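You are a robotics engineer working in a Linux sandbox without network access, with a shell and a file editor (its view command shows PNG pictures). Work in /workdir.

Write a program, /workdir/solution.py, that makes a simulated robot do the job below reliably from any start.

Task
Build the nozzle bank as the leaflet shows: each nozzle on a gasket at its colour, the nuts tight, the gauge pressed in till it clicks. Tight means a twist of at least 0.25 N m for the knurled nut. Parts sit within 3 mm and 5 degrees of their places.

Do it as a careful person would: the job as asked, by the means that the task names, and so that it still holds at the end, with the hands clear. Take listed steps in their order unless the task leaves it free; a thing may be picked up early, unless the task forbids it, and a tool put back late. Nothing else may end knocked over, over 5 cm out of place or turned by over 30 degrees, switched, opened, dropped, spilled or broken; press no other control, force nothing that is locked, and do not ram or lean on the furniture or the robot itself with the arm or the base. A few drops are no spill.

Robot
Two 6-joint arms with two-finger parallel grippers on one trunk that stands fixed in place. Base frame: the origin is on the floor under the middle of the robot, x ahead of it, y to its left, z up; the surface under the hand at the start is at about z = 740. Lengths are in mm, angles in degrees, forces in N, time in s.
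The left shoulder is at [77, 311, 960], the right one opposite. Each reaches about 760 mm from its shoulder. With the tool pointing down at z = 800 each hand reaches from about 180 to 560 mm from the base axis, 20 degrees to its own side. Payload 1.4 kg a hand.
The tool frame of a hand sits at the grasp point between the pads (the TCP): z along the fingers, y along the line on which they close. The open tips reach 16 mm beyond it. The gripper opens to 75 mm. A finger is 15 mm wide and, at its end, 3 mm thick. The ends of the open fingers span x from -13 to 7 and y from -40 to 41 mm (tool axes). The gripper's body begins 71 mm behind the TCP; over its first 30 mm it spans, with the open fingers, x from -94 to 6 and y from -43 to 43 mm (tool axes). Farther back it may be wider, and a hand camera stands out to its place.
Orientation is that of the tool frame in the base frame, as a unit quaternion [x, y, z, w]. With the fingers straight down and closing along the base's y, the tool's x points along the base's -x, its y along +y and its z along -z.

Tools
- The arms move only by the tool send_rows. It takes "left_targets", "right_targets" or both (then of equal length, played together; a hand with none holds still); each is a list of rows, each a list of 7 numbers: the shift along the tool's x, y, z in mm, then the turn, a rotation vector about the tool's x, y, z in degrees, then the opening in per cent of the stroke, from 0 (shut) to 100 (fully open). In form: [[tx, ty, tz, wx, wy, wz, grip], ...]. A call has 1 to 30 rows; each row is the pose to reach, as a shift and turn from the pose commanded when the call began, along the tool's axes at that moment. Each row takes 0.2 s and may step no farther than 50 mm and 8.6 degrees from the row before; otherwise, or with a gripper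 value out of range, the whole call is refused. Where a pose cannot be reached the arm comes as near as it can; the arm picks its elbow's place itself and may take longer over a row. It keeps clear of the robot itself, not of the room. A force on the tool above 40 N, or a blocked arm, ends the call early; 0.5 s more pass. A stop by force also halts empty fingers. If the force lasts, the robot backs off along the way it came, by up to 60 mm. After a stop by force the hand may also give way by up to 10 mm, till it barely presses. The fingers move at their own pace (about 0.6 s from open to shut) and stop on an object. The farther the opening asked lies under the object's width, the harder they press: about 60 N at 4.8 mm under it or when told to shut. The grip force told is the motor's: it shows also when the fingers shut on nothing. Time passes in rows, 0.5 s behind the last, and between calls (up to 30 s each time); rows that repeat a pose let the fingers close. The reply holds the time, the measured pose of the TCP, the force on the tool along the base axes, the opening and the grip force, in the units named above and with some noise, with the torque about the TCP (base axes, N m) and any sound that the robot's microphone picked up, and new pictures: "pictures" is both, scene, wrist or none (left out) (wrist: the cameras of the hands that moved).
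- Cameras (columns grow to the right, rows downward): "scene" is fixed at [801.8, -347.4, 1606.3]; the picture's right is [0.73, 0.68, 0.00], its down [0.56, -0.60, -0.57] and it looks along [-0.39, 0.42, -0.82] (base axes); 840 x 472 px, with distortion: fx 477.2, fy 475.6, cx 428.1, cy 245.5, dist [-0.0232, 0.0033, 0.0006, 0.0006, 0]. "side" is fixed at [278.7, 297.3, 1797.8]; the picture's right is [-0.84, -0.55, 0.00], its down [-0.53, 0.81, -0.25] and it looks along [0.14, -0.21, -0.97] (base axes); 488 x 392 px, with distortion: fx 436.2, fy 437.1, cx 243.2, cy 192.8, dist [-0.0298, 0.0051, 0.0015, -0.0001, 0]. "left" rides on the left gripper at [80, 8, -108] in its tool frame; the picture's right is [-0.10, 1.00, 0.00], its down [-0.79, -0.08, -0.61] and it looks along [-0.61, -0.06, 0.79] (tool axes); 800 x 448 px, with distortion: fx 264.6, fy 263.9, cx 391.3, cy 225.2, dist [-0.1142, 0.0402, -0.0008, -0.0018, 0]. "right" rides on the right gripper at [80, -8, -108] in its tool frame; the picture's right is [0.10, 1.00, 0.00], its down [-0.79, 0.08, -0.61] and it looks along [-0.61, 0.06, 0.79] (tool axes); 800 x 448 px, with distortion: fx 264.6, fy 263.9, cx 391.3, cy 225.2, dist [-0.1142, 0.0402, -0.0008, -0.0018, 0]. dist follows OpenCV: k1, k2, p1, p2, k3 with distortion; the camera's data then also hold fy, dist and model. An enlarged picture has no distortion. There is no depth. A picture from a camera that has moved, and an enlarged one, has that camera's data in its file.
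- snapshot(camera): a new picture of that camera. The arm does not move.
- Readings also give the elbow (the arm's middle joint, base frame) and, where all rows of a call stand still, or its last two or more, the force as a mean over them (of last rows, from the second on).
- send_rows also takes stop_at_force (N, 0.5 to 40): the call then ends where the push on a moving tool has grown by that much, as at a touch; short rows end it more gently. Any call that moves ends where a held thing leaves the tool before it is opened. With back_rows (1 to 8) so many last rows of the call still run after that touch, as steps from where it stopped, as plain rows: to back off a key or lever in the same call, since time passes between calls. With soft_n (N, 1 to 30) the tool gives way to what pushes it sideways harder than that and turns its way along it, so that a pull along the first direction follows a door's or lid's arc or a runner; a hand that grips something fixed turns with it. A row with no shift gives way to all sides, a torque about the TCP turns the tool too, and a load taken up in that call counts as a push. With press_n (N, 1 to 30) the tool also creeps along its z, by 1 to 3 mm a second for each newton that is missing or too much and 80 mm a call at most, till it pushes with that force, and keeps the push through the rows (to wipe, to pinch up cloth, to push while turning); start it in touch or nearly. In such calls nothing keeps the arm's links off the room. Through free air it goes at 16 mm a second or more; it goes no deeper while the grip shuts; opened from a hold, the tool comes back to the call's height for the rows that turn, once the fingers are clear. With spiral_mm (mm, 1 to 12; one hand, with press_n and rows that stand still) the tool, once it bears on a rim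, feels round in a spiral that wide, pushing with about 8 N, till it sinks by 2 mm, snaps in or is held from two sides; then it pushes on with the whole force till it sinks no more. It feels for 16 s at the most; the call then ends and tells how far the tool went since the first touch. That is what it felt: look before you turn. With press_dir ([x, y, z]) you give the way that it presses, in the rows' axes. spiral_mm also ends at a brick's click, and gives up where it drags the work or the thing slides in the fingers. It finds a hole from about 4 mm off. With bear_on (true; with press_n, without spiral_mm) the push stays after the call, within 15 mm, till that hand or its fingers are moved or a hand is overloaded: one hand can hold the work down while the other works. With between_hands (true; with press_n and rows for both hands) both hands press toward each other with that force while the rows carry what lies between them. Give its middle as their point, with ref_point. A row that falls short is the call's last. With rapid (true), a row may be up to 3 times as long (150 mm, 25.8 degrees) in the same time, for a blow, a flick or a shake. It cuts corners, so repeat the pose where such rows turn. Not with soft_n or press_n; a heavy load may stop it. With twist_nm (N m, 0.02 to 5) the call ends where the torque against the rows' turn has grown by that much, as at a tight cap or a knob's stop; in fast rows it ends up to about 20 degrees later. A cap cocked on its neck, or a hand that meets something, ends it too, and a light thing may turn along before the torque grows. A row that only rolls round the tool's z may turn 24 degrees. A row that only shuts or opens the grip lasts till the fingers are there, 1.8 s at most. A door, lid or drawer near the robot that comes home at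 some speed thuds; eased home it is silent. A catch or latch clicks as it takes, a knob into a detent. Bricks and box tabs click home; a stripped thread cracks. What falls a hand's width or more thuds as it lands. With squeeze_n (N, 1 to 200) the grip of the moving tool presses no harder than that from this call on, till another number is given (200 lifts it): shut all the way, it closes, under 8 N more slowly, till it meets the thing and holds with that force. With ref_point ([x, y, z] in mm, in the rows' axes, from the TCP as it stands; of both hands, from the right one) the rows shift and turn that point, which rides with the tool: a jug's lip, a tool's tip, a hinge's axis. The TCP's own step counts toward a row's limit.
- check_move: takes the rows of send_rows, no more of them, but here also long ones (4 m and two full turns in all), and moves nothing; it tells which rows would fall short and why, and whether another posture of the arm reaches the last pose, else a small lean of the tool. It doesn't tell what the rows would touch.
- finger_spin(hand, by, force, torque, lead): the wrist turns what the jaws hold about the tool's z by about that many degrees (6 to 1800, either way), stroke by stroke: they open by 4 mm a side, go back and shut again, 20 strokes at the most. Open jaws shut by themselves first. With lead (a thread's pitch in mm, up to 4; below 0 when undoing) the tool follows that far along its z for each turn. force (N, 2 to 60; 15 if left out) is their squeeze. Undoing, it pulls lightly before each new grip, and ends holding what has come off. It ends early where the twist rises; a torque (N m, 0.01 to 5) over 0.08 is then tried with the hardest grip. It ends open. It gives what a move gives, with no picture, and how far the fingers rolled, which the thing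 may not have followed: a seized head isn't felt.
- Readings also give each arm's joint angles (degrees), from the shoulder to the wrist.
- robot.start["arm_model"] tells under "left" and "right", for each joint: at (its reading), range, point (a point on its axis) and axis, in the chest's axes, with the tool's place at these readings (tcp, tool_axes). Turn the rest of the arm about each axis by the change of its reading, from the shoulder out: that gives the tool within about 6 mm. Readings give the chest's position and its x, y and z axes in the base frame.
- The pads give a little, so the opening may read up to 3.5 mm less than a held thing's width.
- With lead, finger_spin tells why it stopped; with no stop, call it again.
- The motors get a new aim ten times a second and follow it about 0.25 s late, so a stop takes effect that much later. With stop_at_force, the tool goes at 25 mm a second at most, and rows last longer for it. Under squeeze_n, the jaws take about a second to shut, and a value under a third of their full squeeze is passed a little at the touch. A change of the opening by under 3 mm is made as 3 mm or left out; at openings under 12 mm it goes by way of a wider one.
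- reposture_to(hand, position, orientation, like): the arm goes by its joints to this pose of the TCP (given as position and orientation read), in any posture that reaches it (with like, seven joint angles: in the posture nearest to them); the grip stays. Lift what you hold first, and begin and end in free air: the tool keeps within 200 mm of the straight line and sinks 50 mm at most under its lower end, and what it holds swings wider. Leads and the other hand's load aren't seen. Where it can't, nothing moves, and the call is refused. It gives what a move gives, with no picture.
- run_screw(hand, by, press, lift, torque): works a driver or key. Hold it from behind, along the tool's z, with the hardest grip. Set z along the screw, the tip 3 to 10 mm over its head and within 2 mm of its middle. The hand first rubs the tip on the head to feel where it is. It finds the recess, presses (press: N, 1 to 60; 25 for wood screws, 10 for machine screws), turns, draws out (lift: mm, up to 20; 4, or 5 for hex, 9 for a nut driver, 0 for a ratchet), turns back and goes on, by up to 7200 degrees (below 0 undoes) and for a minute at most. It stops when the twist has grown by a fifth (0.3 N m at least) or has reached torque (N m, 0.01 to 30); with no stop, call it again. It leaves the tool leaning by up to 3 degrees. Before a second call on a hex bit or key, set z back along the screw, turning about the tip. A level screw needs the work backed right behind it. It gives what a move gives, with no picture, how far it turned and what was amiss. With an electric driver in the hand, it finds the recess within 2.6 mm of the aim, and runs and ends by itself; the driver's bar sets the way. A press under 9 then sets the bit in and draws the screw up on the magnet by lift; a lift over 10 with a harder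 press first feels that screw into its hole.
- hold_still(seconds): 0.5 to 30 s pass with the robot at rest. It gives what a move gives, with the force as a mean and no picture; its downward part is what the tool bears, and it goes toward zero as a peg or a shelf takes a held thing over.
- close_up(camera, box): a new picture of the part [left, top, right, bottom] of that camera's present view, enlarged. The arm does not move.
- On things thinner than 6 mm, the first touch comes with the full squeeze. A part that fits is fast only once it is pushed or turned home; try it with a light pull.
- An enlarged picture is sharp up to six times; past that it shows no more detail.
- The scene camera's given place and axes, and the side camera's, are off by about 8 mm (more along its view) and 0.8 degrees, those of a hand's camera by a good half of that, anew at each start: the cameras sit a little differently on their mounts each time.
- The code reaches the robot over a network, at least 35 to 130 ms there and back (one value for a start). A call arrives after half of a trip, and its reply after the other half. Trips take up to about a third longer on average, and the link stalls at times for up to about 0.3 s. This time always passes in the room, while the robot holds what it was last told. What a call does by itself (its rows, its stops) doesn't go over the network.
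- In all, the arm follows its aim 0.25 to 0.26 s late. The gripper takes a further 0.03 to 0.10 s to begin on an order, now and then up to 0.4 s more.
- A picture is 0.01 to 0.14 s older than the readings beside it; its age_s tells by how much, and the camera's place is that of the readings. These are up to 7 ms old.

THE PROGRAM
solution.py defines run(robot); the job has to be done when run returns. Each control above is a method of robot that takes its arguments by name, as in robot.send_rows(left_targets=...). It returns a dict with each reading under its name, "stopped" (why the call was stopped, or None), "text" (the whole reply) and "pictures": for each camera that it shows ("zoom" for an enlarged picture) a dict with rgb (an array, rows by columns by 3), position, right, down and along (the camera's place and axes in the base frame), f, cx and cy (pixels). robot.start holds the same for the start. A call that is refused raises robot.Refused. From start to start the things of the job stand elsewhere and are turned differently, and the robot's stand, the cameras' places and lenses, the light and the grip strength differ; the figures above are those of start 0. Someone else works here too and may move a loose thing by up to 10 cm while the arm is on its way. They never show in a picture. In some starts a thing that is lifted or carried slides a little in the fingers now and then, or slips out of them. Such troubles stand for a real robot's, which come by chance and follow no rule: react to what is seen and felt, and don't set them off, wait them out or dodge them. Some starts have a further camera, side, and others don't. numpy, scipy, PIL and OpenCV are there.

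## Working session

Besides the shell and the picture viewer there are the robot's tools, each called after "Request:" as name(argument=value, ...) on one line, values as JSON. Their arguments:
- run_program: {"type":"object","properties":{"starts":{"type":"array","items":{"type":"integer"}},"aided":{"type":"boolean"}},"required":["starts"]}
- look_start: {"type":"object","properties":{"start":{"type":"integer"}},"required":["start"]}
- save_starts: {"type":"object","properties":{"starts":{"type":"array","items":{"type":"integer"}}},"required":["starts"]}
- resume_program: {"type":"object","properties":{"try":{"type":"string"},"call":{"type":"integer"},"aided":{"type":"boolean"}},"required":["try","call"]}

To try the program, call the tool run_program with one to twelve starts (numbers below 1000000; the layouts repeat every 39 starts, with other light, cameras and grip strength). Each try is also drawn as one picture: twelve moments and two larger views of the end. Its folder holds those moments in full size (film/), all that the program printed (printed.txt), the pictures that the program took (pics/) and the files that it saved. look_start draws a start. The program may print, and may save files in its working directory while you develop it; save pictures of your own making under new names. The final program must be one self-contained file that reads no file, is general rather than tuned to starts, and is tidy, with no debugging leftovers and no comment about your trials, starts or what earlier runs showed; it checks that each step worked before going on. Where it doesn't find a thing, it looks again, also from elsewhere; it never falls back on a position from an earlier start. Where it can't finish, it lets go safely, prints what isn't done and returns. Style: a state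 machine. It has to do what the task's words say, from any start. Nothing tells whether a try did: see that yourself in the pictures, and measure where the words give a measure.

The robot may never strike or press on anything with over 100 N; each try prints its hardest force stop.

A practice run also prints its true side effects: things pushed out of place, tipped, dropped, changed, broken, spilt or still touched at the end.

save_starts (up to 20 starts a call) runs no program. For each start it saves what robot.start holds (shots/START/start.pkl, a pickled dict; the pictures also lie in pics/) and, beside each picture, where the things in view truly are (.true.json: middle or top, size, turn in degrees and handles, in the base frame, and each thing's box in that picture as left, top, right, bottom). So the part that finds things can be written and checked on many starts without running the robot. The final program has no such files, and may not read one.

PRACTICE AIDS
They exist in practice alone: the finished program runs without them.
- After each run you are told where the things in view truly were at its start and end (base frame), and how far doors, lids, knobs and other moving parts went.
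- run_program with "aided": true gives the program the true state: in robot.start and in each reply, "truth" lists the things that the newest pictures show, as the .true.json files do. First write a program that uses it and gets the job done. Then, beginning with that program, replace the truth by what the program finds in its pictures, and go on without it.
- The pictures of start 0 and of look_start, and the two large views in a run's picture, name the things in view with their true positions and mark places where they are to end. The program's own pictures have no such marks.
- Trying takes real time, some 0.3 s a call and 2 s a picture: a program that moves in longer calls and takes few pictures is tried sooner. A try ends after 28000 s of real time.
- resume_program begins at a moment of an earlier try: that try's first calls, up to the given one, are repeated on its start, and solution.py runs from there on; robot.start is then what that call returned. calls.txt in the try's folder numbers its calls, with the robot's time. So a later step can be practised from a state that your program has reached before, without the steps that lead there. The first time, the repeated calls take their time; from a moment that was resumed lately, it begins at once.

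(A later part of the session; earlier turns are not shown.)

```bash
cd /workdir && cat src/c_vision.py
```

```text
# ---------------------------------------------------------------------------- vision

DIRECTIONS = 8
COLOURS = ("gold", "red", "green", "blue", "sky", "pale", "dark")


def ramp(values, low, high):
    return np.clip((values - low) / (high - low), 0, 1)


def sample(image, pixels):
    pixels = pixels.astype(np.float32)
    return cv2.remap(image, pixels[..., 0], pixels[..., 1], cv2.INTER_LINEAR, borderMode=cv2.BORDER_REPLICATE)


class Image:
    """Pixels, with the maps of edges and colours that are drawn from them."""

    def __init__(self, rgb):
        self.rgb = np.ascontiguousarray(rgb)
        self.size = np.array(rgb.shape[1::-1])
        self.spread_maps = {}

    @cached_property
    def lab(self):
        lab = cv2.cvtColor(self.rgb.astype(np.float32) / 255, cv2.COLOR_RGB2Lab)
        return cv2.GaussianBlur(lab, (0, 0), 0.7)

    @cached_property
    def chroma(self):
        """Logarithms of red and of blue against green, which shadows leave alone."""
        logs = np.log(cv2.GaussianBlur(self.rgb.astype(np.float32), (0, 0), 0.7) + 10)
        return logs[..., 0] - logs[..., 1], logs[..., 2] - logs[..., 1]

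    @cached_property
    def colours(self):
        (red, blue), light = self.chroma, self.lab[..., 0]
        return {"gold": ramp(blue, -0.3, -0.55) * ramp(red, -0.3, -0.15) * ramp(red + 0.25 * blue, 0.4, 0.2),
                "red": ramp(red + 0.25 * blue, 0.2, 0.4),
                "green": ramp(red, -0.3, -0.5) * ramp(blue, -0.12, -0.28),
                "blue": ramp(red, -0.55, -0.85) * ramp(blue, -0.05, 0.08),
                "sky": ramp(red, -0.2, -0.35) * ramp(blue, 0.05, 0.15) * ramp(light, 42, 52),
                "pale": ramp(light, 35, 55) * ramp(np.hypot(red, blue), 0.25, 0.12),
                "dark": ramp(light, 28, 16)}

    @cached_property
    def maps(self):
        """One map per edge direction, then one per colour, all from 0 to 1."""
        gx, gy = (cv2.Sobel(self.lab, -1, dx, 1 - dx) / 8 for dx in (1, 0))
        xx, xy, yy = (gx * gx).sum(2), (gx * gy).sum(2), (gy * gy).sum(2)
        normals = heading(np.arange(DIRECTIONS) * 180 / DIRECTIONS).astype(np.float32)
        slopes = np.sqrt(abs(np.array([xx * c * c + 2 * xy * c * s + yy * s * s for c, s, _ in normals])))
        edges = np.minimum(slopes / 4, 1) * (slopes >= 0.9 * slopes.max(0))
        return np.concatenate([edges, [self.colours[c] for c in COLOURS]]).astype(np.float32)

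    def spread(self, width):
        """The maps, smeared over so many pixels."""
        if width not in self.spread_maps:
            kernel = np.ones((width | 1, width | 1), np.uint8)
            self.spread_maps[width] = np.array([
                cv2.GaussianBlur(cv2.dilate(m, kernel) if k < DIRECTIONS else m, (0, 0), 0.3 + width / 2)
                for k, m in enumerate(self.maps)])
        return self.spread_maps[width]


class View:
    """An image with its lens, the camera's pose, and the things that stand in its way."""

    def __init__(self, image, focal, centre, distortion, camera, covers=()):
        self.image, self.focal, self.centre, self.distortion = image, focal, centre, distortion
        self.camera, self.covers = camera, list(covers)

    @classmethod
    def of(cls, picture, camera=None, covers=()):
        if camera is None:
            axes = np.array([picture["right"], picture["down"], picture["along"]]).T
            camera = Pose(picture["position"], turn(turn_vector(axes)))
        focal = np.array([picture["f"], picture.get("fy", picture["f"])])
        centre = np.array([picture["cx"], picture["cy"]])
        return cls(Image(picture["rgb"]), focal, centre, picture.get("dist"), camera, covers)

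    def within(self, frame):
        """The same view, told in another frame."""
        back = frame.inverse()
        covers = [(shape, back @ pose) for shape, pose in self.covers]
        return View(self.image, self.focal, self.centre, self.distortion, back @ self.camera, covers)

    def project(self, points):
        local = (points - self.camera.p) @ self.camera.R
        flat = local[..., :2] / np.maximum(local[..., 2:], 1)
        if self.distortion is not None:
            k1, k2, p1, p2 = self.distortion[:4]
            a, b = flat[..., 0], flat[..., 1]
            r2 = a * a + b * b
            radial = 1 + r2 * (k1 + k2 * r2) + 2 * (p1 * b + p2 * a)
            flat = np.stack([a * radial + p2 * r2, b * radial + p1 * r2], -1)
        return flat * self.focal + self.centre

    def scale(self, point):
        """Pixels per mm at a point."""
        return self.focal[0] / norm(point - self.camera.p)

    def shows(self, points, covers=()):
        pixels = self.project(points)
        shown = ((pixels > 3) & (pixels < self.image.size - 4)).all(-1)
        shown &= angle(points - self.camera.p, self.camera.axis) < 63
        for shape, pose in [*self.covers, *covers]:
            back = pose.inverse()
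            shown[shown] = ~shape.hides(back(points[shown]), back(self.camera.p))
        return shown

    def plan(self, xs, ys, z):
        """The picture laid flat on a level plane, with the mask of what it shows."""
        points = grid(xs, ys, [z])
        pixels = self.project(points).reshape(len(xs), len(ys), 2)
        return Image(sample(self.image.rgb, pixels)), self.shows(points).reshape(len(xs), len(ys))

    def crop(self, point, radius, finest=3.0):
        """A small view without distortion that looks straight at a point."""
        scale = min(self.scale(point) * 1.3, finest)
        half, focal = int(radius * scale) + 6, scale * norm(point - self.camera.p)
        camera = Pose(self.camera.p, swing(self.camera.axis, point - self.camera.p) @ self.camera.R)
        steps = np.arange(-half, half + 1)
        rays = camera(grid(steps, steps, [focal])[:, [1, 0, 2]] / scale).reshape(len(steps), len(steps), 3)
        blur = max(0.4 * self.scale(point) / scale, 0.1)
        rgb = sample(cv2.GaussianBlur(self.image.rgb, (0, 0), blur), self.project(rays))
        return Crop(self, Image(rgb), np.array([focal, focal]), np.array([half, half]), camera)


class Crop(View):
    def __init__(self, whole, image, focal, centre, camera):
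        super().__init__(image, focal, centre, None, camera)
        self.whole = whole

    def shows(self, points, covers=()):
        return super().shows(points) & self.whole.shows(points, covers)


class Fit:
    """A pose found in a view; score is the share of the shape that the view bears out."""

    def __init__(self, pose, score=0.0, shown=0.0, information=None):
        self.pose, self.score, self.shown, self.information = pose, score, shown, information


class Matcher:
    """Lays a shape over a view. Spreads are six deviations: shifts, then turns about the pivot."""

    def __init__(self, view, shape, covers=(), pivot=None):
        self.view, self.shape, self.covers, self.fixed_pivot = view, shape, covers, pivot
        self.random = np.random.default_rng(0)

    def pivot(self, pose):
        return pose(self.shape.middle) if self.fixed_pivot is None else self.fixed_pivot

    def outline(self, pose):
        """Edge points that show, their normals in the picture, and their share of all."""
        points, tangents = self.shape.edges(pose.inverse()(self.view.camera.p))
        points, tangents = pose(points), tangents @ pose.R.T
        shown = self.view.shows(points, self.covers)
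        points, tangents = points[shown], tangents[shown]
        along = unit(self.view.project(points + 0.01 * tangents) - self.view.project(points))
        return points, along[:, ::-1] * [1, -1], shown.mean()

    def patches(self, pose):
        """Coloured points that show, and the maps they belong to."""
        eye, points, layers = pose.inverse()(self.view.camera.p), [np.zeros((0, 3))], []
        for colour, patch in self.shape.patches.items():
            patch = pose(patch[~self.shape.hides(patch, eye)])
            points.append(patch[self.view.shows(patch, self.covers)])
            layers += [DIRECTIONS + COLOURS.index(colour)] * len(points[-1])
        return np.vstack(points), np.array(layers, int)

    def features(self, pose):
        points, normals, _ = self.outline(pose)
        layers = np.round(azimuth(normals) * DIRECTIONS / 180).astype(int) % DIRECTIONS
        kinds = [(p[::1 + len(p) // 220], k[::1 + len(p) // 220], weight)
                 for p, k, weight in ((points, layers, 0.65), (*self.patches(pose), 0.35))]
        weights = [np.full(len(p), weight / max(len(p), 12)) for p, _, weight in kinds]
        return np.vstack([k[0] for k in kinds]), np.concatenate([k[1] for k in kinds]), np.concatenate(weights)

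    def read(self, maps, points, layers):
        pixels = np.clip(self.view.project(points).round(), 0, self.view.image.size - 1).astype(int)
        return maps[layers, pixels[..., 1], pixels[..., 0]]

    def search(self, guesses, spread, tries=500, keep=3):
        """The most likely poses about the guesses, by random search from coarse to fine."""
        spread = np.array(spread, float)
        runs = [(0, guess, self.features(guess), np.zeros((1, 6))) for guess in guesses]
        runs = [run for run in runs if len(run[2][0]) > 10]
        if not runs:
            return []
        points, pivot = runs[0][2][0], self.pivot(runs[0][1])
        trial = Pose().moved(self.random.normal(size=(30, 6)) * spread, pivot)
        scatter = np.median(norm(self.view.project(trial(points)) - self.view.project(points)))
        widths = [w for w in (11, 7, 4, 2) if w < scatter / 2.2] + [1]
        for stage, width in enumerate(widths):
            share = 1.0 if stage == 0 else min(0.6, 1.2 * widths[stage - 1] / scatter)
            scored = []
            for _, guess, (points, layers, weights), best in runs:
                steps = best[self.random.integers(len(best), size=tries)]
                steps = np.vstack([best, steps + self.random.normal(size=(tries, 6)) * spread * share])
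                moved = Pose().moved(steps, self.pivot(guess))(points)
                scores = self.read(self.view.image.spread(width), moved, layers) @ weights
                scores -= 0.004 * ((steps / np.maximum(spread, 1e-3)) ** 2).sum(1)
                scored.append((scores.max(), guess, (points, layers, weights), steps[np.argsort(-scores)[:10]]))
            runs = sorted(scored, key=lambda run: -run[0])[:keep if stage else 2 * keep]
        return [guess.moved(best[0], self.pivot(guess)) for _, guess, _, best in runs[:keep]]

    def nearest_edges(self, pixels, normals, window):
        """Along each normal: the offset of the likeliest edge, and its strength."""
        offsets = np.arange(-window - 1, window + 1.01, 0.5)
        rays = pixels[:, None] + offsets[:, None] * normals[:, None]
        along = (normals[:, ::-1] * [1, -1])[:, None]
        profile = sum(sample(self.view.image.lab, rays + k * along) for k in (-1, 0, 1)) / 3
        slope = norm(profile[:, 2:] - profile[:, :-2])
        before, here, after, offsets = slope[:, :-2], slope[:, 1:-1], slope[:, 2:], offsets[2:-2]
        merit = np.sqrt(here) * np.exp(-0.5 * (offsets / (0.6 * window)) ** 2) * (here >= before) * (here > after)
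        pick = np.arange(len(pixels)), merit.argmax(1)
        bend = np.minimum(before[pick] - 2 * here[pick] + after[pick], -1e-6)
        fine = np.clip(0.5 * (before[pick] - after[pick]) / bend, -0.5, 0.5)
        return offsets[pick[1]] + 0.5 * fine, here[pick] * (merit[pick] > 0)

    def equations(self, pose, window):
        """Per edge point: how a step moves it across its edge, how far off it is, and its weight."""
        points, normals, shown = self.outline(pose)
        if len(points) < 8:
            return np.zeros((0, 6)), np.zeros(0), np.zeros(0), shown
        pixels = self.view.project(points)
        offsets, strength = self.nearest_edges(pixels, normals, window)
        nudged = Pose().moved(np.eye(6) * 0.01, self.pivot(pose))(points)
        slopes = ((self.view.project(nudged) - pixels) * normals).sum(2).T / 0.01
        return slopes, offsets, ramp(strength, 0.7, 4), shown

    def refine(self, pose, prior, spread, windows=(4, 3, 2, 2)):
        """Pulls the pose onto the edges, held to the prior within the spread."""
        hold = np.diag(1 / np.maximum(spread, 1e-3) ** 2)
        for window in windows:
            slopes, offsets, weights, shown = self.equations(pose, window)
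            if not len(offsets):
                return Fit(pose)
            pivot = self.pivot(pose)
            drift = np.r_[pose(self.shape.middle) - prior(self.shape.middle), pose.minus(prior)[3:]]
            if self.fixed_pivot is not None:
                drift[:3] = (pose @ prior.inverse())(pivot) - pivot
            step, trust = np.zeros(6), 6 * min(1, 50 / len(offsets))
            for _ in range(5):
                robust = weights / (1 + ((offsets - slopes @ step) / (0.25 * window)) ** 2)
                information = trust * (slopes.T * robust) @ slopes
                step = np.linalg.solve(information + hold, trust * slopes.T @ (robust * offsets) - hold @ drift)
            pose = pose.moved(step, pivot)
        score = (weights * np.exp(-0.5 * ((offsets - slopes @ step) / 0.8) ** 2)).mean()
        points, layers = self.patches(pose)
        if len(points) > 3:
            score *= 0.3 + 0.7 * ramp(self.read(self.view.image.maps, points, layers).mean(), 0, 0.6)
        return Fit(pose, score, shown, information)

    def find(self, guesses, spread, tries=500, keep=3):
        fits = [self.refine(pose, pose, np.array(spread, float)) for pose in self.search(guesses, spread, tries, keep)]
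        return max(fits, key=lambda fit: fit.score, default=Fit(guesses[0]))


def find_board(view):
    """The board's pose from a fixed camera: a blue rectangle on the pale table."""
    cell, xs, ys = 4, np.arange(100, 1050, 4), np.arange(-700, 750, 4)
    image, shown = view.plan(xs, ys, BOARD_Z)
    (red, blue), light = image.chroma, image.lab[..., 0]
    evidence = ramp(blue - red, 0.2, 0.35) * (blue > 0.05) - (blue - red < 0.15) * ramp(light, 30, 45) * (red < 0)
    evidence, half = (evidence * shown).astype(np.float32), 105
    cells, best = grid(*[np.arange(-half, half + 1) * cell] * 2, [0]), (-np.inf, None)
    for yaw in range(-24, 25, 2):
        outside = (abs(cells @ about(Z, yaw)) - BoardShape.HALF).max(1).reshape(2 * half + 1, -1)
        pattern = np.where(outside <= 0, 1, -1.0 * (outside < 40)).astype(np.float32)
        match = cv2.filter2D(evidence, -1, pattern, borderType=cv2.BORDER_CONSTANT)
        i, j = np.unravel_index(match.argmax(), match.shape)
        if match[i, j] > best[0]:
            best = match[i, j], level(xs[i], ys[j], BOARD_Z, yaw)
    return Matcher(view, STOCKED_BOARD).find([best[1]], [8, 8, 4, 0.4, 0.4, 1.2], 1500, 1)
```

```bash
cd /workdir && cat src/d_arm.py src/e_world.py
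```

```text
# ---------------------------------------------------------------------------- arms

JOINTS = [0, 1, 3, 4, 5, 6]
STIFFNESS = np.radians([80, 80, 80, 10, 10, 10])         # N m per degree
FRICTION = np.array([0.35, 0.75, 0.65, 0.55, 0.45, 0.4])  # degrees that a joint trails its aim
BACKLASH = np.array([0.15, 0, 0, 0, 0.08, 0.05])          # half the play behind the motor
# Deviations to expect: base, camera, joint zeros, sag per N m, backlash.
ERROR_SPREAD = np.r_[15, 15, 8, 1, 1, 1.5, 6, 6, 6, 1, 1, 2, [2] * 6, 0, 0.1, 0.15, 0.6, 0.8, 0, 0.4 * BACKLASH]


class Chain:
    """The joints of an arm as its motors see them. Takes one posture or a stack."""

    def __init__(self, model, chest):
        self.zero = np.array(model["at"])[JOINTS]
        self.low, self.high = np.array(model["range"])[JOINTS].T
        self.points = np.array(model["point"])[JOINTS] + chest
        self.axes = unit(np.array(model["axis"])[JOINTS])
        self.tool = Pose(np.array(model["tcp"]) + chest, turn(turn_vector(np.array(model["tool_axes"]).T)))

    def forward(self, q):
        """The tool's pose, and the place and axis of each joint."""
        turns = turn(self.axes * (q - self.zero)[..., None])
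        shifts = self.points - apply(turns, self.points)
        rotation, shift, points, axes = np.eye(3), np.zeros(3), [], []
        for k in range(6):
            shift, rotation = shift + apply(rotation, shifts[..., k, :]), rotation @ turns[..., k, :, :]
            points.append(shift + rotation @ self.points[k])
            axes.append(rotation @ self.axes[k])
        return Pose(shift, rotation) @ self.tool, np.stack(points, -2), np.stack(axes, -2)

    def pose(self, q):
        return self.forward(q)[0]

    def jacobian(self, q):
        """The tool's pose, and its step for one degree of each joint."""
        pose, points, axes = self.forward(q)
        shifts = np.radians(np.cross(axes, pose.p[..., None, :] - points))
        return pose, transposed(np.concatenate([shifts, axes], -1))

    def solve(self, goal, q, margin=3.0):
        """The posture for a tool pose, searched from q, and whether it gets there."""
        weights = np.array([1, 1, 1, 3, 3, 3])
        for _ in range(25):
            pose, jacobian = self.jacobian(q)
            error, jacobian = goal.minus(pose) * weights, jacobian * weights[:, None]
            if norm(error).max() < 0.02:
                break
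            normal = transposed(jacobian) @ jacobian + 0.02 * np.eye(6)
            step = np.linalg.solve(normal, transposed(jacobian) @ error[..., None])[..., 0]
            step /= np.maximum(1, abs(step).max(-1, keepdims=True) / 20)
            q = np.clip(q + step, self.low + margin, self.high - margin)
        return q, norm(error) < 0.3

    def torques(self, q, load):
        """What the joints bear of the arm's own weight and of a load on the tool, in N m."""
        pose, points, axes = self.forward(q)
        joint = np.moveaxis(points, -2, 0)
        weights = [(13, (joint[1] + joint[2]) / 2, 2), (10, (joint[2] + joint[3]) / 2, 3), (4.5, joint[4], 4),
                   (3.5, joint[5], 5), (7, pose.p + pose.R @ [-44, 0, -100], 6), (load, pose.p, 6)]
        return sum((np.cross(place[..., None, :] - points, -Z * weight) * axes).sum(-1) * (np.arange(6) < bearers)
                   for weight, place, bearers in weights) / 1000


class Arm:
    """One arm: where its hand truly is, and how to get it somewhere in spite of soft joints."""

    def __init__(self, robot, name):
        self.robot, self.name, self.side = robot, name, 1 if name == "left" else -1
        self.chain = Chain(robot.start["arm_model"][name], np.array(robot.start["chest position"]))
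        self.base = self.chain.points[0]
        along, right = unit([-0.6092, -0.0603 * self.side, 0.7908]), unit([-0.0985 * self.side, 0.9951, 0])
        lens_axes = turn(turn_vector(np.array([right, np.cross(along, right), along]).T))
        self.design_mount = self.mount = Pose([80, 8 * self.side, -108], lens_axes)
        self.errors, self.sightings = np.zeros(len(ERROR_SPREAD)), []
        self.friction, self.trim, self.play = FRICTION.copy(), np.zeros(6), np.zeros(6)
        self.grip, self.load, self.held = 100.0, 0.0, None
        self.q = self.posture_in(robot.start)
        self.take(robot.start)
        self.aim = self.q.copy()

    # Readings.

    def posture_in(self, reply):
        """The joint angles, sharpened by the tool pose, which is read more finely."""
        q = np.array(reply[f"{self.name}_joint angles"])[JOINTS]
        read = Pose(reply[f"{self.name}_position"], Rotation.from_quat(reply[f"{self.name}_orientation"]).as_matrix())
        pose, jacobian = self.chain.jacobian(q)
        return q + np.linalg.lstsq(np.vstack([jacobian, np.eye(6)]), np.r_[read.minus(pose), np.zeros(6)], None)[0]

    def take(self, reply, passed=()):
        """Takes a reply in; passed are the postures on the way, which the backlash remembers."""
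        for q in [*passed, self.posture_in(reply)]:
            self.play = np.clip(self.play - (q - self.q) / np.maximum(self.backlash, 0.01), -1, 1)
            self.q = q
        self.reply, self.opening = reply, reply[f"{self.name}_grip_width"]

    # The calibrated model. Link angles are those behind the backlash.

    @property
    def backlash(self):
        return BACKLASH + self.errors[24:]

    @property
    def links(self):
        return self.q + self.play * self.backlash

    def bends(self, links, errors):
        return errors[12:18] + errors[18:24] * self.chain.torques(links, self.load)

    def ends(self, errors):
        """The true base against the believed one, and the true camera in the believed tool."""
        return Pose().moved(errors[:6], self.base), self.design_mount.moved(errors[6:12])

    def camera_at(self, links, errors):
        base, camera = self.ends(errors)
        return base @ self.chain.pose(links + self.bends(links, errors)) @ camera

    def tool_at(self, links):
        return self.camera_at(links, self.errors) @ self.mount.inverse()

    @property
    def tool(self):
        return self.tool_at(self.links)

    def solve(self, tools, near=None):
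        """Link angles for true tool poses, and which of them are in reach."""
        base, camera = self.ends(self.errors)
        goal = base.inverse() @ tools @ self.mount @ camera.inverse()
        if near is None:
            outward = azimuth(goal.p + goal.R @ [-44, 0, -180] - self.base)
            roll = np.clip(wrap(azimuth(goal.R[..., 1]) - 90 - outward), -100, 100)
            near = np.stack(np.broadcast_arrays(-outward, 35, 90, 40, 90, roll), -1)
        bent, reached = self.chain.solve(goal, near, margin=0)
        links = bent - self.bends(bent, self.errors)
        links = bent - self.bends(links, self.errors)
        inside = (links > self.chain.low + [2, 2, 8, 2, 2, 2]) & (links < self.chain.high - [2, 2, 25, 2, 2, 2])
        return links, reached & inside.all(-1)

    def calibrate(self, camera, information):
        """Adds a measured camera pose and fits the arm's errors to all so far."""
        self.sightings.append((self.q, self.play, camera.p, camera.R, information))
        q, play, places, axes, information = map(np.array, zip(*self.sightings))
        covariance = np.linalg.inv(information + 1e-3 * np.eye(6)) + np.diag([0.25] * 3 + [0.006] * 3)
        whitening = transposed(np.linalg.cholesky(np.linalg.inv(covariance)))

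        def misfit(shares):
            errors = shares * ERROR_SPREAD
            cameras = self.camera_at(q + play * (BACKLASH + errors[24:]), errors)
            return np.r_[apply(whitening, Pose(places, axes).minus(cameras)).ravel(), shares]

        start = self.errors / np.maximum(ERROR_SPREAD, 1e-9)
        self.errors = least_squares(misfit, start, loss="soft_l1", f_scale=2, max_nfev=15).x * ERROR_SPREAD

    # Pictures.

    def view_of(self, picture):
        tool = self.tool
        covers = [(hand_shape(round(self.opening)), tool)]
        if self.held:
            covers.append((self.held.shape, tool @ self.held.in_hand))
        return View.of(picture, tool @ self.mount, covers)

    def look(self):
        self.follow([self.links], hold=0, pictures="wrist")
        self.lens = self.reply["pictures"][self.name]
        return self.view_of(self.lens)

    def zoom(self, points):
        """An enlarged picture of the part of the view that holds these points."""
        view = self.view_of(self.lens)
        pixels, size = view.project(points), view.image.size
        half = size * np.clip(((pixels.max(0) - pixels.min(0)) / size).max() / 2, 0.09, 0.49)
        middle = np.clip((pixels.max(0) + pixels.min(0)) / 2, half + 1, size - half - 1)
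        box = [int(edge) for edge in (*(middle - half), *(middle + half))]
        return self.view_of(self.robot.close_up(camera=self.name, box=box)["pictures"]["zoom"])

    # Moves.

    def aims_for(self, path, push):
        """What to tell the motors so that the links take this path and push with that force."""
        way = np.clip(np.diff(np.vstack([self.links, path]), axis=0) / 0.06, -1, 1)
        lead = way * (self.friction + self.backlash) - (1 - abs(way)) * self.play * self.backlash
        jacobian = self.chain.jacobian(path)[1]
        torques = np.degrees(apply(transposed(jacobian[:, :3]), push + self.load * Z)) / 1000
        return path + lead + self.trim + torques / STIFFNESS, way[-1]

    def follow(self, path, push=np.zeros(3), hold=1, learn=False, **options):
        """Takes the links along a path, one row of it at a time."""
        path, start = np.array(path), self.links
        aims, way = self.aims_for(path, push)
        if len(path) == 1 and abs(path[0] - start).max() < 1e-9 and not np.any(push):
            aims = self.aim[None]
        self.send(np.vstack([aims, *[aims[-1:]] * hold]), path[:-1], **options)
        if learn:
            miss = np.clip(path[-1] - self.links, -1.5, 1.5) * (abs(way) == 1)
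            self.trim += 0.35 * miss
            self.friction = np.clip(self.friction + 0.12 * miss * way, 0.4 * FRICTION, 2 * FRICTION)

    def send(self, aims, passed=(), **options):
        rows = [self.aim]
        for aim in np.clip(aims, self.chain.low + 0.3, self.chain.high - 0.3):
            step = self.chain.pose(aim).minus(self.chain.pose(rows[-1]))
            count = int(max(norm(step[:3]) / 42, norm(step[3:]) / 7.2)) + 1
            rows += list(np.linspace(rows[-1], aim, count + 1)[1:])
        for first in range(1, len(rows), 30):
            batch, last = np.array(rows[first:first + 30]), first + 30 >= len(rows)
            steps = (self.chain.pose(self.aim).inverse() @ self.chain.pose(batch)).minus(Pose())
            targets = np.c_[steps, np.full(len(batch), self.grip)].tolist()
            reply = self.robot.send_rows(**{f"{self.name}_targets": targets}, **(options if last else {}))
            self.take(reply, passed if last else ())
            self.aim = batch[-1]
            if reply["stopped"] or "out of reach" in reply["text"]:
                self.aim, self.trim = self.q.copy(), np.zeros(6)
                raise Setback(f"the {self.name} arm was stopped: {reply['stopped'] or 'out of reach'}")

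    def straight(self, goal, pace, start=None):
        """Link angles along the straight way to a tool pose, pace mm apart."""
        start = self.links if start is None else start
        here = self.tool_at(start)
        step = goal.minus(here)
        count = int(max(norm(step[:3]) / pace, norm(step[3:]) / 4)) + 1
        shares = np.arange(1, count + 1)[:, None] / count
        path, reached = self.solve(here.moved(shares * step), np.tile(start, (count, 1)))
        if not reached.all():
            raise Setback(f"the {self.name} arm does not reach that far")
        return path

    def slide(self, goal, pace=8, **options):
        self.follow(self.straight(goal, pace), **options)

    def settle(self, goal, back, tolerance, point=np.zeros(3), tries=6):
        """Brings a point of the tool over its goal, by the same short approach again and again.

        Small steps only make the joints stick and jump, but an approach repeats well.
        """
        for _ in range(tries):
            behind = self.straight(goal.shifted(back), 15)
            swerve = behind[-1] - [0.7, 0, 0, 0, 1.2, 1.2]
            self.follow([*behind[:-1], swerve, swerve, *self.straight(goal, 7, behind[-1])])
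            miss = goal(point) - self.tool(point)
            if norm(miss[:2]) < tolerance and abs(miss[2]) < 1.0 + tolerance:
                break
            step = np.r_[miss, 0.4 * goal.minus(self.tool)[3:]]
            jacobian = self.chain.jacobian(self.q)[1]
            self.trim += 0.75 * np.linalg.solve(jacobian.T @ jacobian + 0.02 * np.eye(6), jacobian.T @ step)
        return norm(miss[:2])

    def set_opening(self, opening, force=200):
        self.grip = float(np.clip(opening / 0.75, 0, 100))
        self.send(np.tile(self.aim, (3, 1)), squeeze_n=force)


# ---------------------------------------------------------------------------- world

BEAM = Shape(boxes=[((-20, -400, 858), (215, 400, 921))])
LEAFLET = Shape(boxes=[((0, -330, 0), (200, 330, 300))])
TRAVEL_Z = 905


class Thing:
    def __init__(self, name, shape, pose):
        self.name, self.shape, self.pose = name, shape, pose
        self.in_hand = None

    @property
    def middle(self):
        return self.pose(self.shape.middle)


class World:
    """What is known of the bench, and how much room it leaves a hand."""

    def __init__(self, board):
        self.board = Thing("board", BOARD, board)
        self.fixtures = [Thing("beam", BEAM, Pose()),
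                         Thing("leaflet", LEAFLET, board @ Pose([175, 0, -8], about(Y, 18)))]
        self.block, self.parts = None, []

    def things(self, without=()):
        everything = [self.board, self.block, *self.parts]
        return [t for t in everything if t and t.pose is not None and not t.in_hand and t not in without]

    def covers(self, without=()):
        return [(t.shape, t.pose) for t in self.things([self.board, *without]) + self.fixtures[:1]]

    def ground(self, points, rim=0.0):
        """The height of the table or board under these points."""
        local = self.board.pose.inverse()(points)
        return np.where((abs(local[..., :2]) < BoardShape.HALF[:2] + rim).all(-1), BOARD_Z, TABLE_Z)

    def room(self, points, things):
        """For each set of points, its least distance to the things, up to 30 mm."""
        room = np.full(points.shape[:-1], 30.0)
        for thing in things:
            near = norm(points - thing.middle) < thing.shape.reach + 30
            if near.any():
                room[near] = np.minimum(room[near], thing.shape.distance(thing.pose.inverse()(points[near])))
        return room.min(-1)

    def clearance(self, tools, opening, touching=(), load=None):
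        """The spare room of a hand at these poses, beyond what it needs to be safe.

        The fingers, and the points of what they hold, may come close to the ground and to
        the things that they are meant to be touching.
        """
        hand = hand_shape(round(opening))
        body, tips = tools(hand.body), tools(hand.fingers if load is None else np.vstack([hand.fingers, load]))
        return np.min([self.room(body, self.things() + self.fixtures) - 7, body[..., 2].min(-1) - TABLE_Z - 7,
                       self.room(tips, self.things([self.board, *touching]) + self.fixtures) - 2.5], 0)

    def way_is_free(self, arm, path, touching=()):
        tools = arm.tool_at(np.array(path))
        load = arm.held.in_hand(arm.held.shape.hull) if arm.held else None
        return self.clearance(tools, arm.opening, touching, load).min() >= 0

    def lifted(self, arm, links, height):
        """A posture above this one, drawn in or leaned as far as the reach demands."""
        tool = arm.tool_at(links)
        outward = unit((tool.p - arm.base) * [1, 1, 0])
        options = grid([0, 30, 60, 100, 150], [0, 8, 16, 28, 40])
        options = options[np.argsort(options @ [1, 3.1])]
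        steps = np.c_[max(0, height - tool.p[2]) * Z - options[:, :1] * outward, options[:, 1:] * np.cross(outward, Z)]
        steps = np.vstack([steps + np.r_[away * X, 0, 0, 0] for away in (0, 40, 80, 130)])
        tools = tool.moved(steps)
        postures, reached = arm.solve(tools, np.tile(links, (len(steps), 1)))
        reached &= self.room(tools(hand_shape(75).body), self.fixtures) > 15
        return postures[reached][0] if reached.any() else links

    def travel(self, arm, goal, **options):
        """Takes the arm to a posture over the top of everything."""
        for height in (0, TRAVEL_Z - 40, TRAVEL_Z, TRAVEL_Z + 50):
            stops = [arm.links, *(self.lifted(arm, q, height) for q in (arm.links, goal) if height), goal]
            path = []
            for a, b in zip(stops, stops[1:]):
                step = arm.tool_at(b).minus(arm.tool_at(a))
                count = int(max(norm(step[:3]) / 30, norm(step[3:]) / 5, abs(b - a).max() / 7)) + 1
                path += list(np.linspace(a, b, count + 1)[1:])
            if self.way_is_roomy(arm, [arm.links, *path]):
                return arm.follow(path, learn=True, **options)
        raise Setback(f"no free way for the {arm.name} arm")

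    def way_is_roomy(self, arm, path):
        """Whether a quick move keeps well clear, or at least as clear as it is at its ends."""
        path = np.array(path)
        tools = arm.tool_at(np.vstack([np.linspace(a, b, 3, endpoint=False) for a, b in zip(path, path[1:])] + [path[-1]]))
        load = arm.held.in_hand(arm.held.shape.hull) if arm.held else None
        tips = hand_shape(round(arm.opening)).fingers
        lowest = tools(tips if load is None else np.vstack([tips, load]))[..., 2].min(1)
        room = np.minimum(self.clearance(tools, arm.opening, (), load), lowest - BOARD_Z - 10)
        from_ends = [min(room[end], 0) + 0.15 * norm(tools.p - tools.p[end]) - 1 for end in (0, -1)]
        return (room >= np.minimum(12, np.minimum(*from_ends))).all()
```

```bash
cd /workdir && cat x1.py dev_rec.py devlib.py build.py dv.py mont.py lay.py
```

```text
SURVEY=[(330,330,950,-5,0,75),(290,250,915,-20,-25,50),(400,440,900,5,5,30),(470,300,900,-40,25,65),(330,90,890,-50,-10,40),(420,60,900,-20,20,75),(350,-40,880,-20,12,55),(330,200,880,35,-8,35),(560,200,900,0,35,70),(300,420,930,-50,-20,45)]
def run(robot):
    robot=Recorder(robot)
    try:
        arms=[Arm(robot,h) for h in ('left','right')]
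        board=find_board(View.of(robot.start['pictures']['scene'])).pose
        W=World(level(*board.p[:2],748,board.yaw))
        park=lambda a:W.travel(a,a.solve(Pose([270,a.side*460,980],tool_axes(a.side*35)))[0])
        park(arms[1])
        for a in arms:
            for x,y,z,yaw,tilt,op in SURVEY:
                q,ok=a.solve(Pose([x,a.side*y,z],tool_axes(a.side*yaw,tilt)))
                if not ok: print('no',x,y,z); continue
                a.grip=op/.75
                try: W.travel(a,q); a.look()
                except Setback as e: print(e,x,y); continue
                robot.log[-1]['cal']=(a.name,a.q,a.play,a.opening)
                print(a.name,(q-a.links).round(2).tolist(),(a.tool.p-a.tool_at(q).p))
            if a is arms[0]:
                rng=np.random.default_rng(0)
                for k in range(6):
                    p=np.array([330,rng.uniform(-60,150),870]); g=Pose(p,tool_axes(azimuth(p-a.base),rng.uniform(5,25)))
                    W.travel(a,a.solve(g.shifted([0,0,20]))[0]); n=len(robot.log)
                    e=a.settle(g,12*Z,.7); n=len(robot.log)-n; e1=a.tool.p-g.p
                    g=g.shifted(-12*Z); a.slide(g,4); print('settle',n,e1,'slide',a.tool.p-g.p)
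            print(a.friction.round(2).tolist(),a.trim.round(2).tolist())
            park(a)
    finally: robot.save()
# ---- development recorder
import pickle, time
np.set_printoptions(precision=1,suppress=True,linewidth=220)
class Recorder:
    def __init__(s,robot):
        s._r=robot; s.start=robot.start; s.Refused=robot.Refused; s.log=[]; s.truth=robot.start.get('truth'); s._add('start',{},robot.start)
    def _add(s,name,kw,r):
        d={a:b for a,b in r.items() if a!='pictures'}
        d['pictures']={c:{a:(cv2.imencode('.png',b[...,::-1])[1] if a=='rgb' else b) for a,b in p.items()} for c,p in r.get('pictures',{}).items()}
        d['call']=name; d['kw']=kw; s.log.append(d)
        if r.get('truth'): s.truth=r['truth']
    def __getattr__(s,name):
        def call(**kw):
            r=getattr(s._r,name)(**kw); s._add(name,kw,r); return r
        return call
    def save(s): pickle.dump(s.log,open('log.pkl','wb'))
import build,pickle,json,glob,time,sys
open('/workdir/sol.py','w').write(build.source())
from sol import *
import sol
from dv import load
from mont import mont
from lay import truth
np.set_printoptions(precision=2,suppress=True,linewidth=200)
def overlay(m,pose,sc=2,text=None,im=None,col=(255,0,255)):
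    v=m.view
    if im is None: im=cv2.resize(v.image.rgb[...,::-1],None,fx=sc,fy=sc,interpolation=cv2.INTER_CUBIC)
    for u in v.project(m.outline(pose)[0]): cv2.circle(im,tuple(np.round(((u+.5)*sc-.5)*8).astype(int)),9,col,-1,cv2.LINE_AA,3)
    if text: cv2.putText(im,text,(3,13),0,.45,(0,0,0),3); cv2.putText(im,text,(3,13),0,.45,(255,255,255),1)
    return im
def board_truth(T):
    b=[t for t in T if 'board' in t['name']]
    if b: return level(*b[0]['centre'][:2],748,b[0]['yaw']+90)
    g=np.array([t['centre'] for t in T if 'gasket' in t['name']]); g=g[np.argsort(-g[:,1])]; yaw=azimuth(g[0]-g[-1])-90
    return level(*(g.mean(0)-about(Z,yaw)@np.mean(BoardShape.POSTS,0))[:2],748,yaw)
import glob,sys
def source(upto='z'): return ''.join(open(f).read() for f in sorted(glob.glob('/workdir/src/*.py')) if f.split('/')[-1][0]<=upto)
if __name__=='__main__':
    s=source()
    for f in sys.argv[1:]: s+='\n\n'+open(f).read()
    open('/workdir/solution.py','w').write(s); open('/workdir/sol.py','w').write(source())
import pickle, cv2, numpy as np
from scipy.spatial.transform import Rotation as Rot
np.set_printoptions(precision=2,suppress=True,linewidth=200)
def load(path):
    L=pickle.load(open(path,'rb'))
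    for d in L:
        for p in d.get('pictures',{}).values():
            if p['rgb'].ndim<3: p['rgb']=cv2.imdecode(p['rgb'],1)[...,::-1].copy()
    return L
import sys, cv2, numpy as np
def mont(ims, cols, out, sc=1.0):
    ims=[cv2.imread(i) if isinstance(i,str) else i for i in ims]
    ims=[cv2.resize(i,None,fx=sc,fy=sc,interpolation=cv2.INTER_AREA if sc<1 else cv2.INTER_CUBIC) for i in ims]
    h=max(i.shape[0] for i in ims); w=max(i.shape[1] for i in ims)
    rows=(len(ims)+cols-1)//cols
    M=np.zeros((rows*h,cols*w,3),np.uint8)
    for k,i in enumerate(ims):
        M[(k//cols)*h:(k//cols)*h+i.shape[0],(k%cols)*w:(k%cols)*w+i.shape[1]]=i
    cv2.imwrite(out,M)
if __name__=='__main__':
    mont(sys.argv[4:],int(sys.argv[2]),sys.argv[1],float(sys.argv[3]))
import json,glob,numpy as np,cv2
def truth(s):
    T=[]
    for f in glob.glob(f'shots/{s}/pics/*.true.json'):
        for t in json.load(open(f))['things']:
            if not any(u['name']==t['name'] and u['centre']==t['centre'] for u in T): T.append(t)
    return T
if __name__=='__main__':
  from mont import mont
  ims=[]
  for s in range(29):
    T=truth(s); im=np.full((230,340,3),235,np.uint8); P=lambda x,y:(int(170-(y-50)*.3),int(230-(x-80)*.3))
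    cv2.rectangle(im,P(0,395),P(213,-395),(200,200,200),-1)
    for h in (300,-300): cv2.circle(im,P(60,h),int(470*.3),(180,180,180),1)
    T.sort(key=lambda t:-t['size'][0])
    for t in T:
        x,y,z=t['centre']; n=t['name']
        if 'leaflet' in n: continue
        if 'board' in n or 'block' in n:
            a=np.radians(t['yaw']); u=np.array([np.cos(a),np.sin(a)]); v=u[::-1]*[-1,1]; l,w=np.array(t['size'][:2])/2
            cv2.fillPoly(im,[np.array([P(*(np.array([x,y])+i*l*u+j*w*v)) for i,j in((1,1),(1,-1),(-1,-1),(-1,1))])],(220,180,150) if 'board' in n else (120,120,120))
            if 'block' in n: cv2.circle(im,P(*(np.array([x,y])+l*u)),4,(0,0,255),-1)
        else:
            c={'gasket':(255,255,255),'yellow':(0,200,255),'blue':(255,80,0),'green':(0,160,0),'red noz':(0,0,255),'nut':(0,100,140),'gauge':(0,0,0)}
            cc=[c[k] for k in c if k in n]
            cv2.circle(im,P(x,y),int(t['size'][0]*.15+.5),cc[0] if cc else (255,0,255),-1)
            if t['tilt']>2: cv2.putText(im,str(t['tilt']),(P(x,y)[0]+6,P(x,y)[1]),0,.4,(200,0,200),1)
    cv2.putText(im,f'{s} n={len(T)}',(3,14),0,.5,(0,0,0),1); ims.append(im)
  mont(ims,5,'v/a.png')
```

View /workdir/start0/pics/000_scene.png

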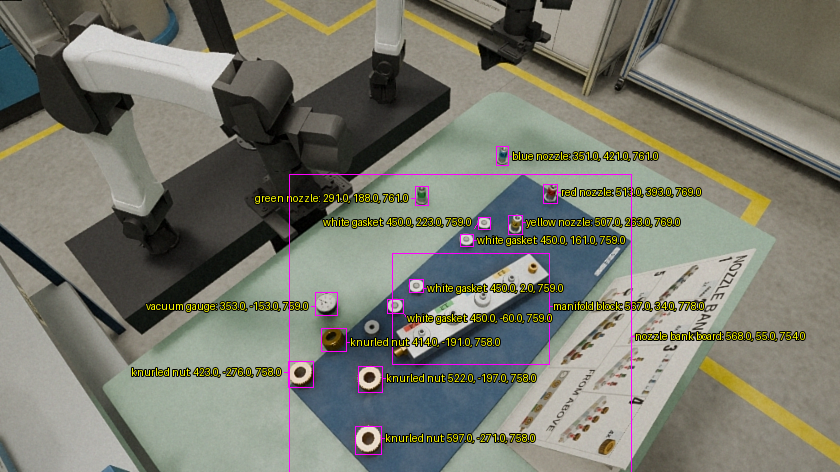

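Request:
run_program(starts=[0,3], aided=true)

```text
start 0: the program ran to its end; ended at 142 s after 80 calls; force stops 0; side effects: none; picture: runs/011_start0/film.png
truly, at the start (base frame, mm): manifold block middle [567.0, 34.0, 778.0], turned -104.0 degrees; white gasket middle [450.0, 223.0, 759.0], turned -90.0 degrees; yellow nozzle middle [507.0, 263.0, 769.0], turned 171.0 degrees; white gasket middle [450.0, 161.0, 759.0], turned -90.0 degrees; blue nozzle middle [351.0, 421.0, 761.0], turned 52.0 degrees; white gasket middle [450.0, 2.0, 759.0], turned -90.0 degrees; green nozzle middle [291.0, 188.0, 761.0], turned 130.0 degrees; white gasket middle [450.0, -60.0, 759.0], turned -90.0 degrees; red nozzle middle [513.0, 393.0, 769.0], turned 28.0 degrees; knurled nut middle [414.0, -191.0, 758.0], turned 2.0 degrees; knurled nut middle [423.0, -276.0, 758.0], turned 81.0 degrees; knurled nut middle [522.0, -197.0, 758.0], turned -90.0 degrees; knurled nut middle [597.0, -271.0, 758.0], turned 143.0 degrees; vacuum gauge middle [353.0, -153.0, 759.0], turned -28.0 degrees; nozzle bank board middle [568.0, 55.0, 754.0], turned -90.0 degrees
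truly, at the end (base frame, mm): manifold block middle [567.0, 34.0, 778.0], turned -104.0 degrees; white gasket middle [450.0, 223.0, 759.0], turned -90.0 degrees; yellow nozzle middle [507.0, 263.0, 769.0], turned 171.0 degrees; white gasket middle [450.0, 161.0, 759.0], turned -90.0 degrees; blue nozzle middle [351.0, 421.0, 761.0], turned 52.0 degrees; white gasket middle [450.0, 2.0, 759.0], turned -90.0 degrees; green nozzle middle [291.0, 188.0, 761.0], turned 130.0 degrees; white gasket middle [450.0, -60.0, 759.0], turned -90.0 degrees; red nozzle middle [513.0, 393.0, 769.0], turned 28.0 degrees; knurled nut middle [414.0, -191.0, 758.0], turned 2.0 degrees; knurled nut middle [423.0, -276.0, 758.0], turned 81.0 degrees; knurled nut middle [522.0, -197.0, 758.0], turned -90.0 degrees; knurled nut middle [597.0, -271.0, 758.0], turned 143.0 degrees; vacuum gauge middle [353.0, -153.0, 759.0], turned -28.0 degrees; gas meter middle [240.0, -735.0, 940.0], turned 180.0 degrees; dust cap middle [305.0, -750.0, 1075.0], turned -180.0 degrees
left [-0.32, -0.25, 0.07, -0.22, -0.0, -0.25] [-0.5 -1.7 -0.7]
left [0.36, -0.48, 1.17, -0.37, 0.0, 0.43] [4.4 0.8 1.1]
left [0.11, -0.43, 0.79, -0.5, -0.31, -0.19] [0.8 1.9 0.7]
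left [-0.13, 0.13, -0.58, 0.04, 0.18, -0.11] [-2.8 -1.6 -1.9]
left [-0.3, 0.3, -0.23, 0.07, 0.19, 0.05] [-1.8 -1.5  0.9]
left [0.12, -0.32, -0.13, 0.37, -0.14, 0.32] [ 1.2  1.  -2.7]
left [0.13, 1.14, -1.59, 0.72, -0.02, -0.11] [-1.3  3.   1.4]
left [-0.09, -0.2, 0.12, -0.16, 0.03, -0.17] [-0.3 -0.6 -0.4]
left [-0.2, 0.66, -0.49, -0.19, -0.1, -0.12] [-2.7 -1.   2.4]
left [0.4, -0.03, 0.2, -0.15, 0.07, 0.36] [-0.2  1.7  0.6]
settle 5 [-0.1  0.5 -0.7] slide [-1.9  0.2 -1.7]
settle 6 [-0.6 -2.5  0.7] slide [-0.8 -1.1 -0.5]
settle 3 [-0.4 -0.   0.8] slide [-0.9 -0.4  0.5]
settle 2 [ 0.   0.5 -0.2] slide [-0.1  0.1  0.1]
settle 3 [-0.4  0.4 -0.5] slide [-0.5 -0.5 -2.1]
settle 6 [ 1.1 -0.2  0.7] slide [-1.5 -0.4 -1.1]
[0.19, 0.74, 0.44, 0.51, 0.46, 0.42] [0.28, -0.09, 0.05, -0.08, 0.12, 0.23]
right [0.19, -0.31, -0.12, -0.11, -0.05, 0.06] [-1.2 -1.  -1.7]
right [-0.14, 0.15, 0.33, -0.15, -0.06, 0.05] [1.1 0.7 1.5]
right [-0.07, -0.11, -0.25, 0.63, -0.17, -0.27] [ 1.2 -0.3 -1.9]
right [-0.35, 0.15, 0.06, -0.72, 0.12, -0.02] [-2.5  3.   0.8]
right [-0.37, -0.23, 0.58, -0.11, 0.14, -0.21] [-0.2  3.5  0.5]
right [0.26, -0.19, -0.39, -0.01, -0.0, 0.1] [-0.7 -3.  -3.3]
right [0.12, 0.41, -0.32, 0.36, 0.0, 0.27] [ 1.1 -0.4  1.7]
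right [-0.33, -0.24, 0.21, -0.11, -0.15, -0.54] [ 0.1  1.6 -0.5]
right [0.16, 0.08, 0.37, -0.54, 0.08, 0.35] [ 0.  -1.4  2. ]
right [0.52, 0.51, -0.27, 0.14, 0.02, 0.39] [-1.4 -2.3  1.1]
[0.25, 0.7, 0.46, 0.61, 0.51, 0.31] [0.05, 0.14, -0.11, -0.07, 0.01, 0.04]

start 3: the program ran to its end; ended at 127 s after 67 calls; force stops 0; side effects: none; picture: runs/011_start3/film.png
truly, at the start (base frame, mm): manifold block middle [568.0, -30.0, 778.0], turned 90.0 degrees; white gasket middle [400.0, 223.0, 759.0], turned -90.0 degrees; yellow nozzle middle [460.0, 290.0, 769.0], turned -90.0 degrees; white gasket middle [400.0, 161.0, 759.0], turned -90.0 degrees; blue nozzle middle [264.0, 308.0, 761.0], turned -69.0 degrees; white gasket middle [400.0, 2.0, 759.0], turned -90.0 degrees; green nozzle middle [386.0, 273.0, 769.0], turned -73.0 degrees; white gasket middle [400.0, -60.0, 759.0], turned -90.0 degrees; red nozzle middle [427.0, 414.0, 769.0], turned -88.0 degrees; knurled nut middle [352.0, -190.0, 755.0], turned -166.0 degrees; knurled nut middle [181.0, -196.0, 750.0], turned 138.0 degrees; knurled nut middle [472.0, -197.0, 758.0], turned -90.0 degrees; knurled nut middle [489.0, -289.0, 758.0], turned -14.0 degrees; vacuum gauge middle [299.0, -124.0, 759.0], turned 111.0 degrees; nozzle bank board middle [518.0, 55.0, 754.0], turned -90.0 degrees
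truly, at the end (base frame, mm): manifold block middle [568.0, -30.0, 778.0], turned 90.0 degrees; white gasket middle [400.0, 223.0, 759.0], turned -90.0 degrees; yellow nozzle middle [460.0, 290.0, 769.0], turned -90.0 degrees; white gasket middle [400.0, 161.0, 759.0], turned -90.0 degrees; blue nozzle middle [264.0, 308.0, 761.0], turned -69.0 degrees; white gasket middle [400.0, 2.0, 759.0], turned -90.0 degrees; green nozzle middle [386.0, 273.0, 769.0], turned -73.0 degrees; white gasket middle [400.0, -60.0, 759.0], turned -90.0 degrees; red nozzle middle [427.0, 414.0, 769.0], turned -88.0 degrees; knurled nut middle [352.0, -190.0, 755.0], turned -166.0 degrees; knurled nut middle [181.0, -196.0, 750.0], turned 138.0 degrees; knurled nut middle [472.0, -197.0, 758.0], turned -90.0 degrees; knurled nut middle [489.0, -289.0, 758.0], turned -14.0 degrees; vacuum gauge middle [299.0, -124.0, 759.0], turned 111.0 degrees; gas meter middle [190.0, -735.0, 940.0], turned 180.0 degrees; dust cap middle [255.0, -750.0, 1075.0], turned -180.0 degrees
left [0.18, 0.14, -0.28, 0.14, -0.29, -0.12] [-0.9  1.6 -0.5]
left [-0.15, -0.34, 0.31, -0.05, -0.08, -0.07] [ 1.  -0.7 -0.6]
left [0.28, -0.12, 0.12, -0.18, -0.03, 0.1] [-1.   1.7 -0.2]
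left [-0.15, -0.02, -0.5, 0.34, -0.09, -0.05] [-1.3 -0.9 -2.4]
left [-0.24, 0.25, -0.06, 0.16, 0.15, 0.01] [-0.7 -1.8  1. ]
left [0.03, -0.54, 0.57, -0.56, 0.1, 0.09] [-0.   0.  -1.4]
left [-0.05, 0.37, -0.28, 0.2, -0.07, -0.11] [-0.2 -0.2  1.5]
left [-0.1, -0.08, -0.05, -0.03, 0.07, 0.01] [-0.7 -0.5 -0.4]
left [0.06, 0.31, -0.37, 0.05, 0.05, -0.06] [-1.2  0.7  0.5]
left [-0.0, 0.26, -0.12, 0.13, 0.04, 0.1] [ 0.1 -0.1  0.5]
settle 3 [ 0.2 -0.1 -0.8] slide [-0.7  0.2 -0.6]
settle 1 [ 0.3 -0.2 -0.4] slide [ 0.2 -0.2  0.7]
settle 2 [ 0.1  0.5 -1.7] slide [-0.4 -0.3 -1.1]
settle 1 [-0.   0.6  0.2] slide [-0.3  0.7 -1.3]
settle 3 [ 0.2  0.6 -0.1] slide [-1.6  0.6 -1.4]
settle 2 [ 0.1  0.1 -0.3] slide [ 0.7 -0.3  0.3]
[0.28, 0.85, 0.7, 0.6, 0.49, 0.43] [0.17, 0.03, -0.48, 0.23, 0.11, 0.23]
right [-0.23, -0.22, -0.27, -0.08, 0.09, -0.3] [-1.5  1.7 -1.9]
right [-0.01, -0.05, 0.34, 0.17, 0.01, 0.2] [ 2.2  0.5 -0. ]
right [0.28, 0.08, -0.51, 0.26, -0.35, 0.31] [-2.4 -2.3 -1.6]
right [-0.13, -0.16, 0.09, -0.11, -0.11, -0.15] [-0.2  0.7 -0.7]
right [-0.17, 0.07, 0.22, 0.15, 0.09, -0.19] [0.5 2.2 0.8]
right [0.08, -0.32, 0.23, -0.58, 0.08, -0.11] [-1.1 -1.1 -1.5]
right [0.09, 0.03, 0.38, -0.08, 0.18, 0.29] [1.2 0.9 1.9]
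right [0.1, -0.3, 0.31, -0.39, -0.19, 0.05] [ 0.1 -1.1 -0.2]
right [-0.03, 0.08, 0.05, 0.24, 0.04, -0.06] [1.1 0.7 1.4]
right [0.04, 0.29, -0.16, -0.08, 0.18, 0.13] [-0.9  0.4  0.5]
[0.24, 0.79, 0.6, 0.56, 0.59, 0.47] [-0.01, -0.1, 0.09, -0.1, 0.01, -0.02]
```

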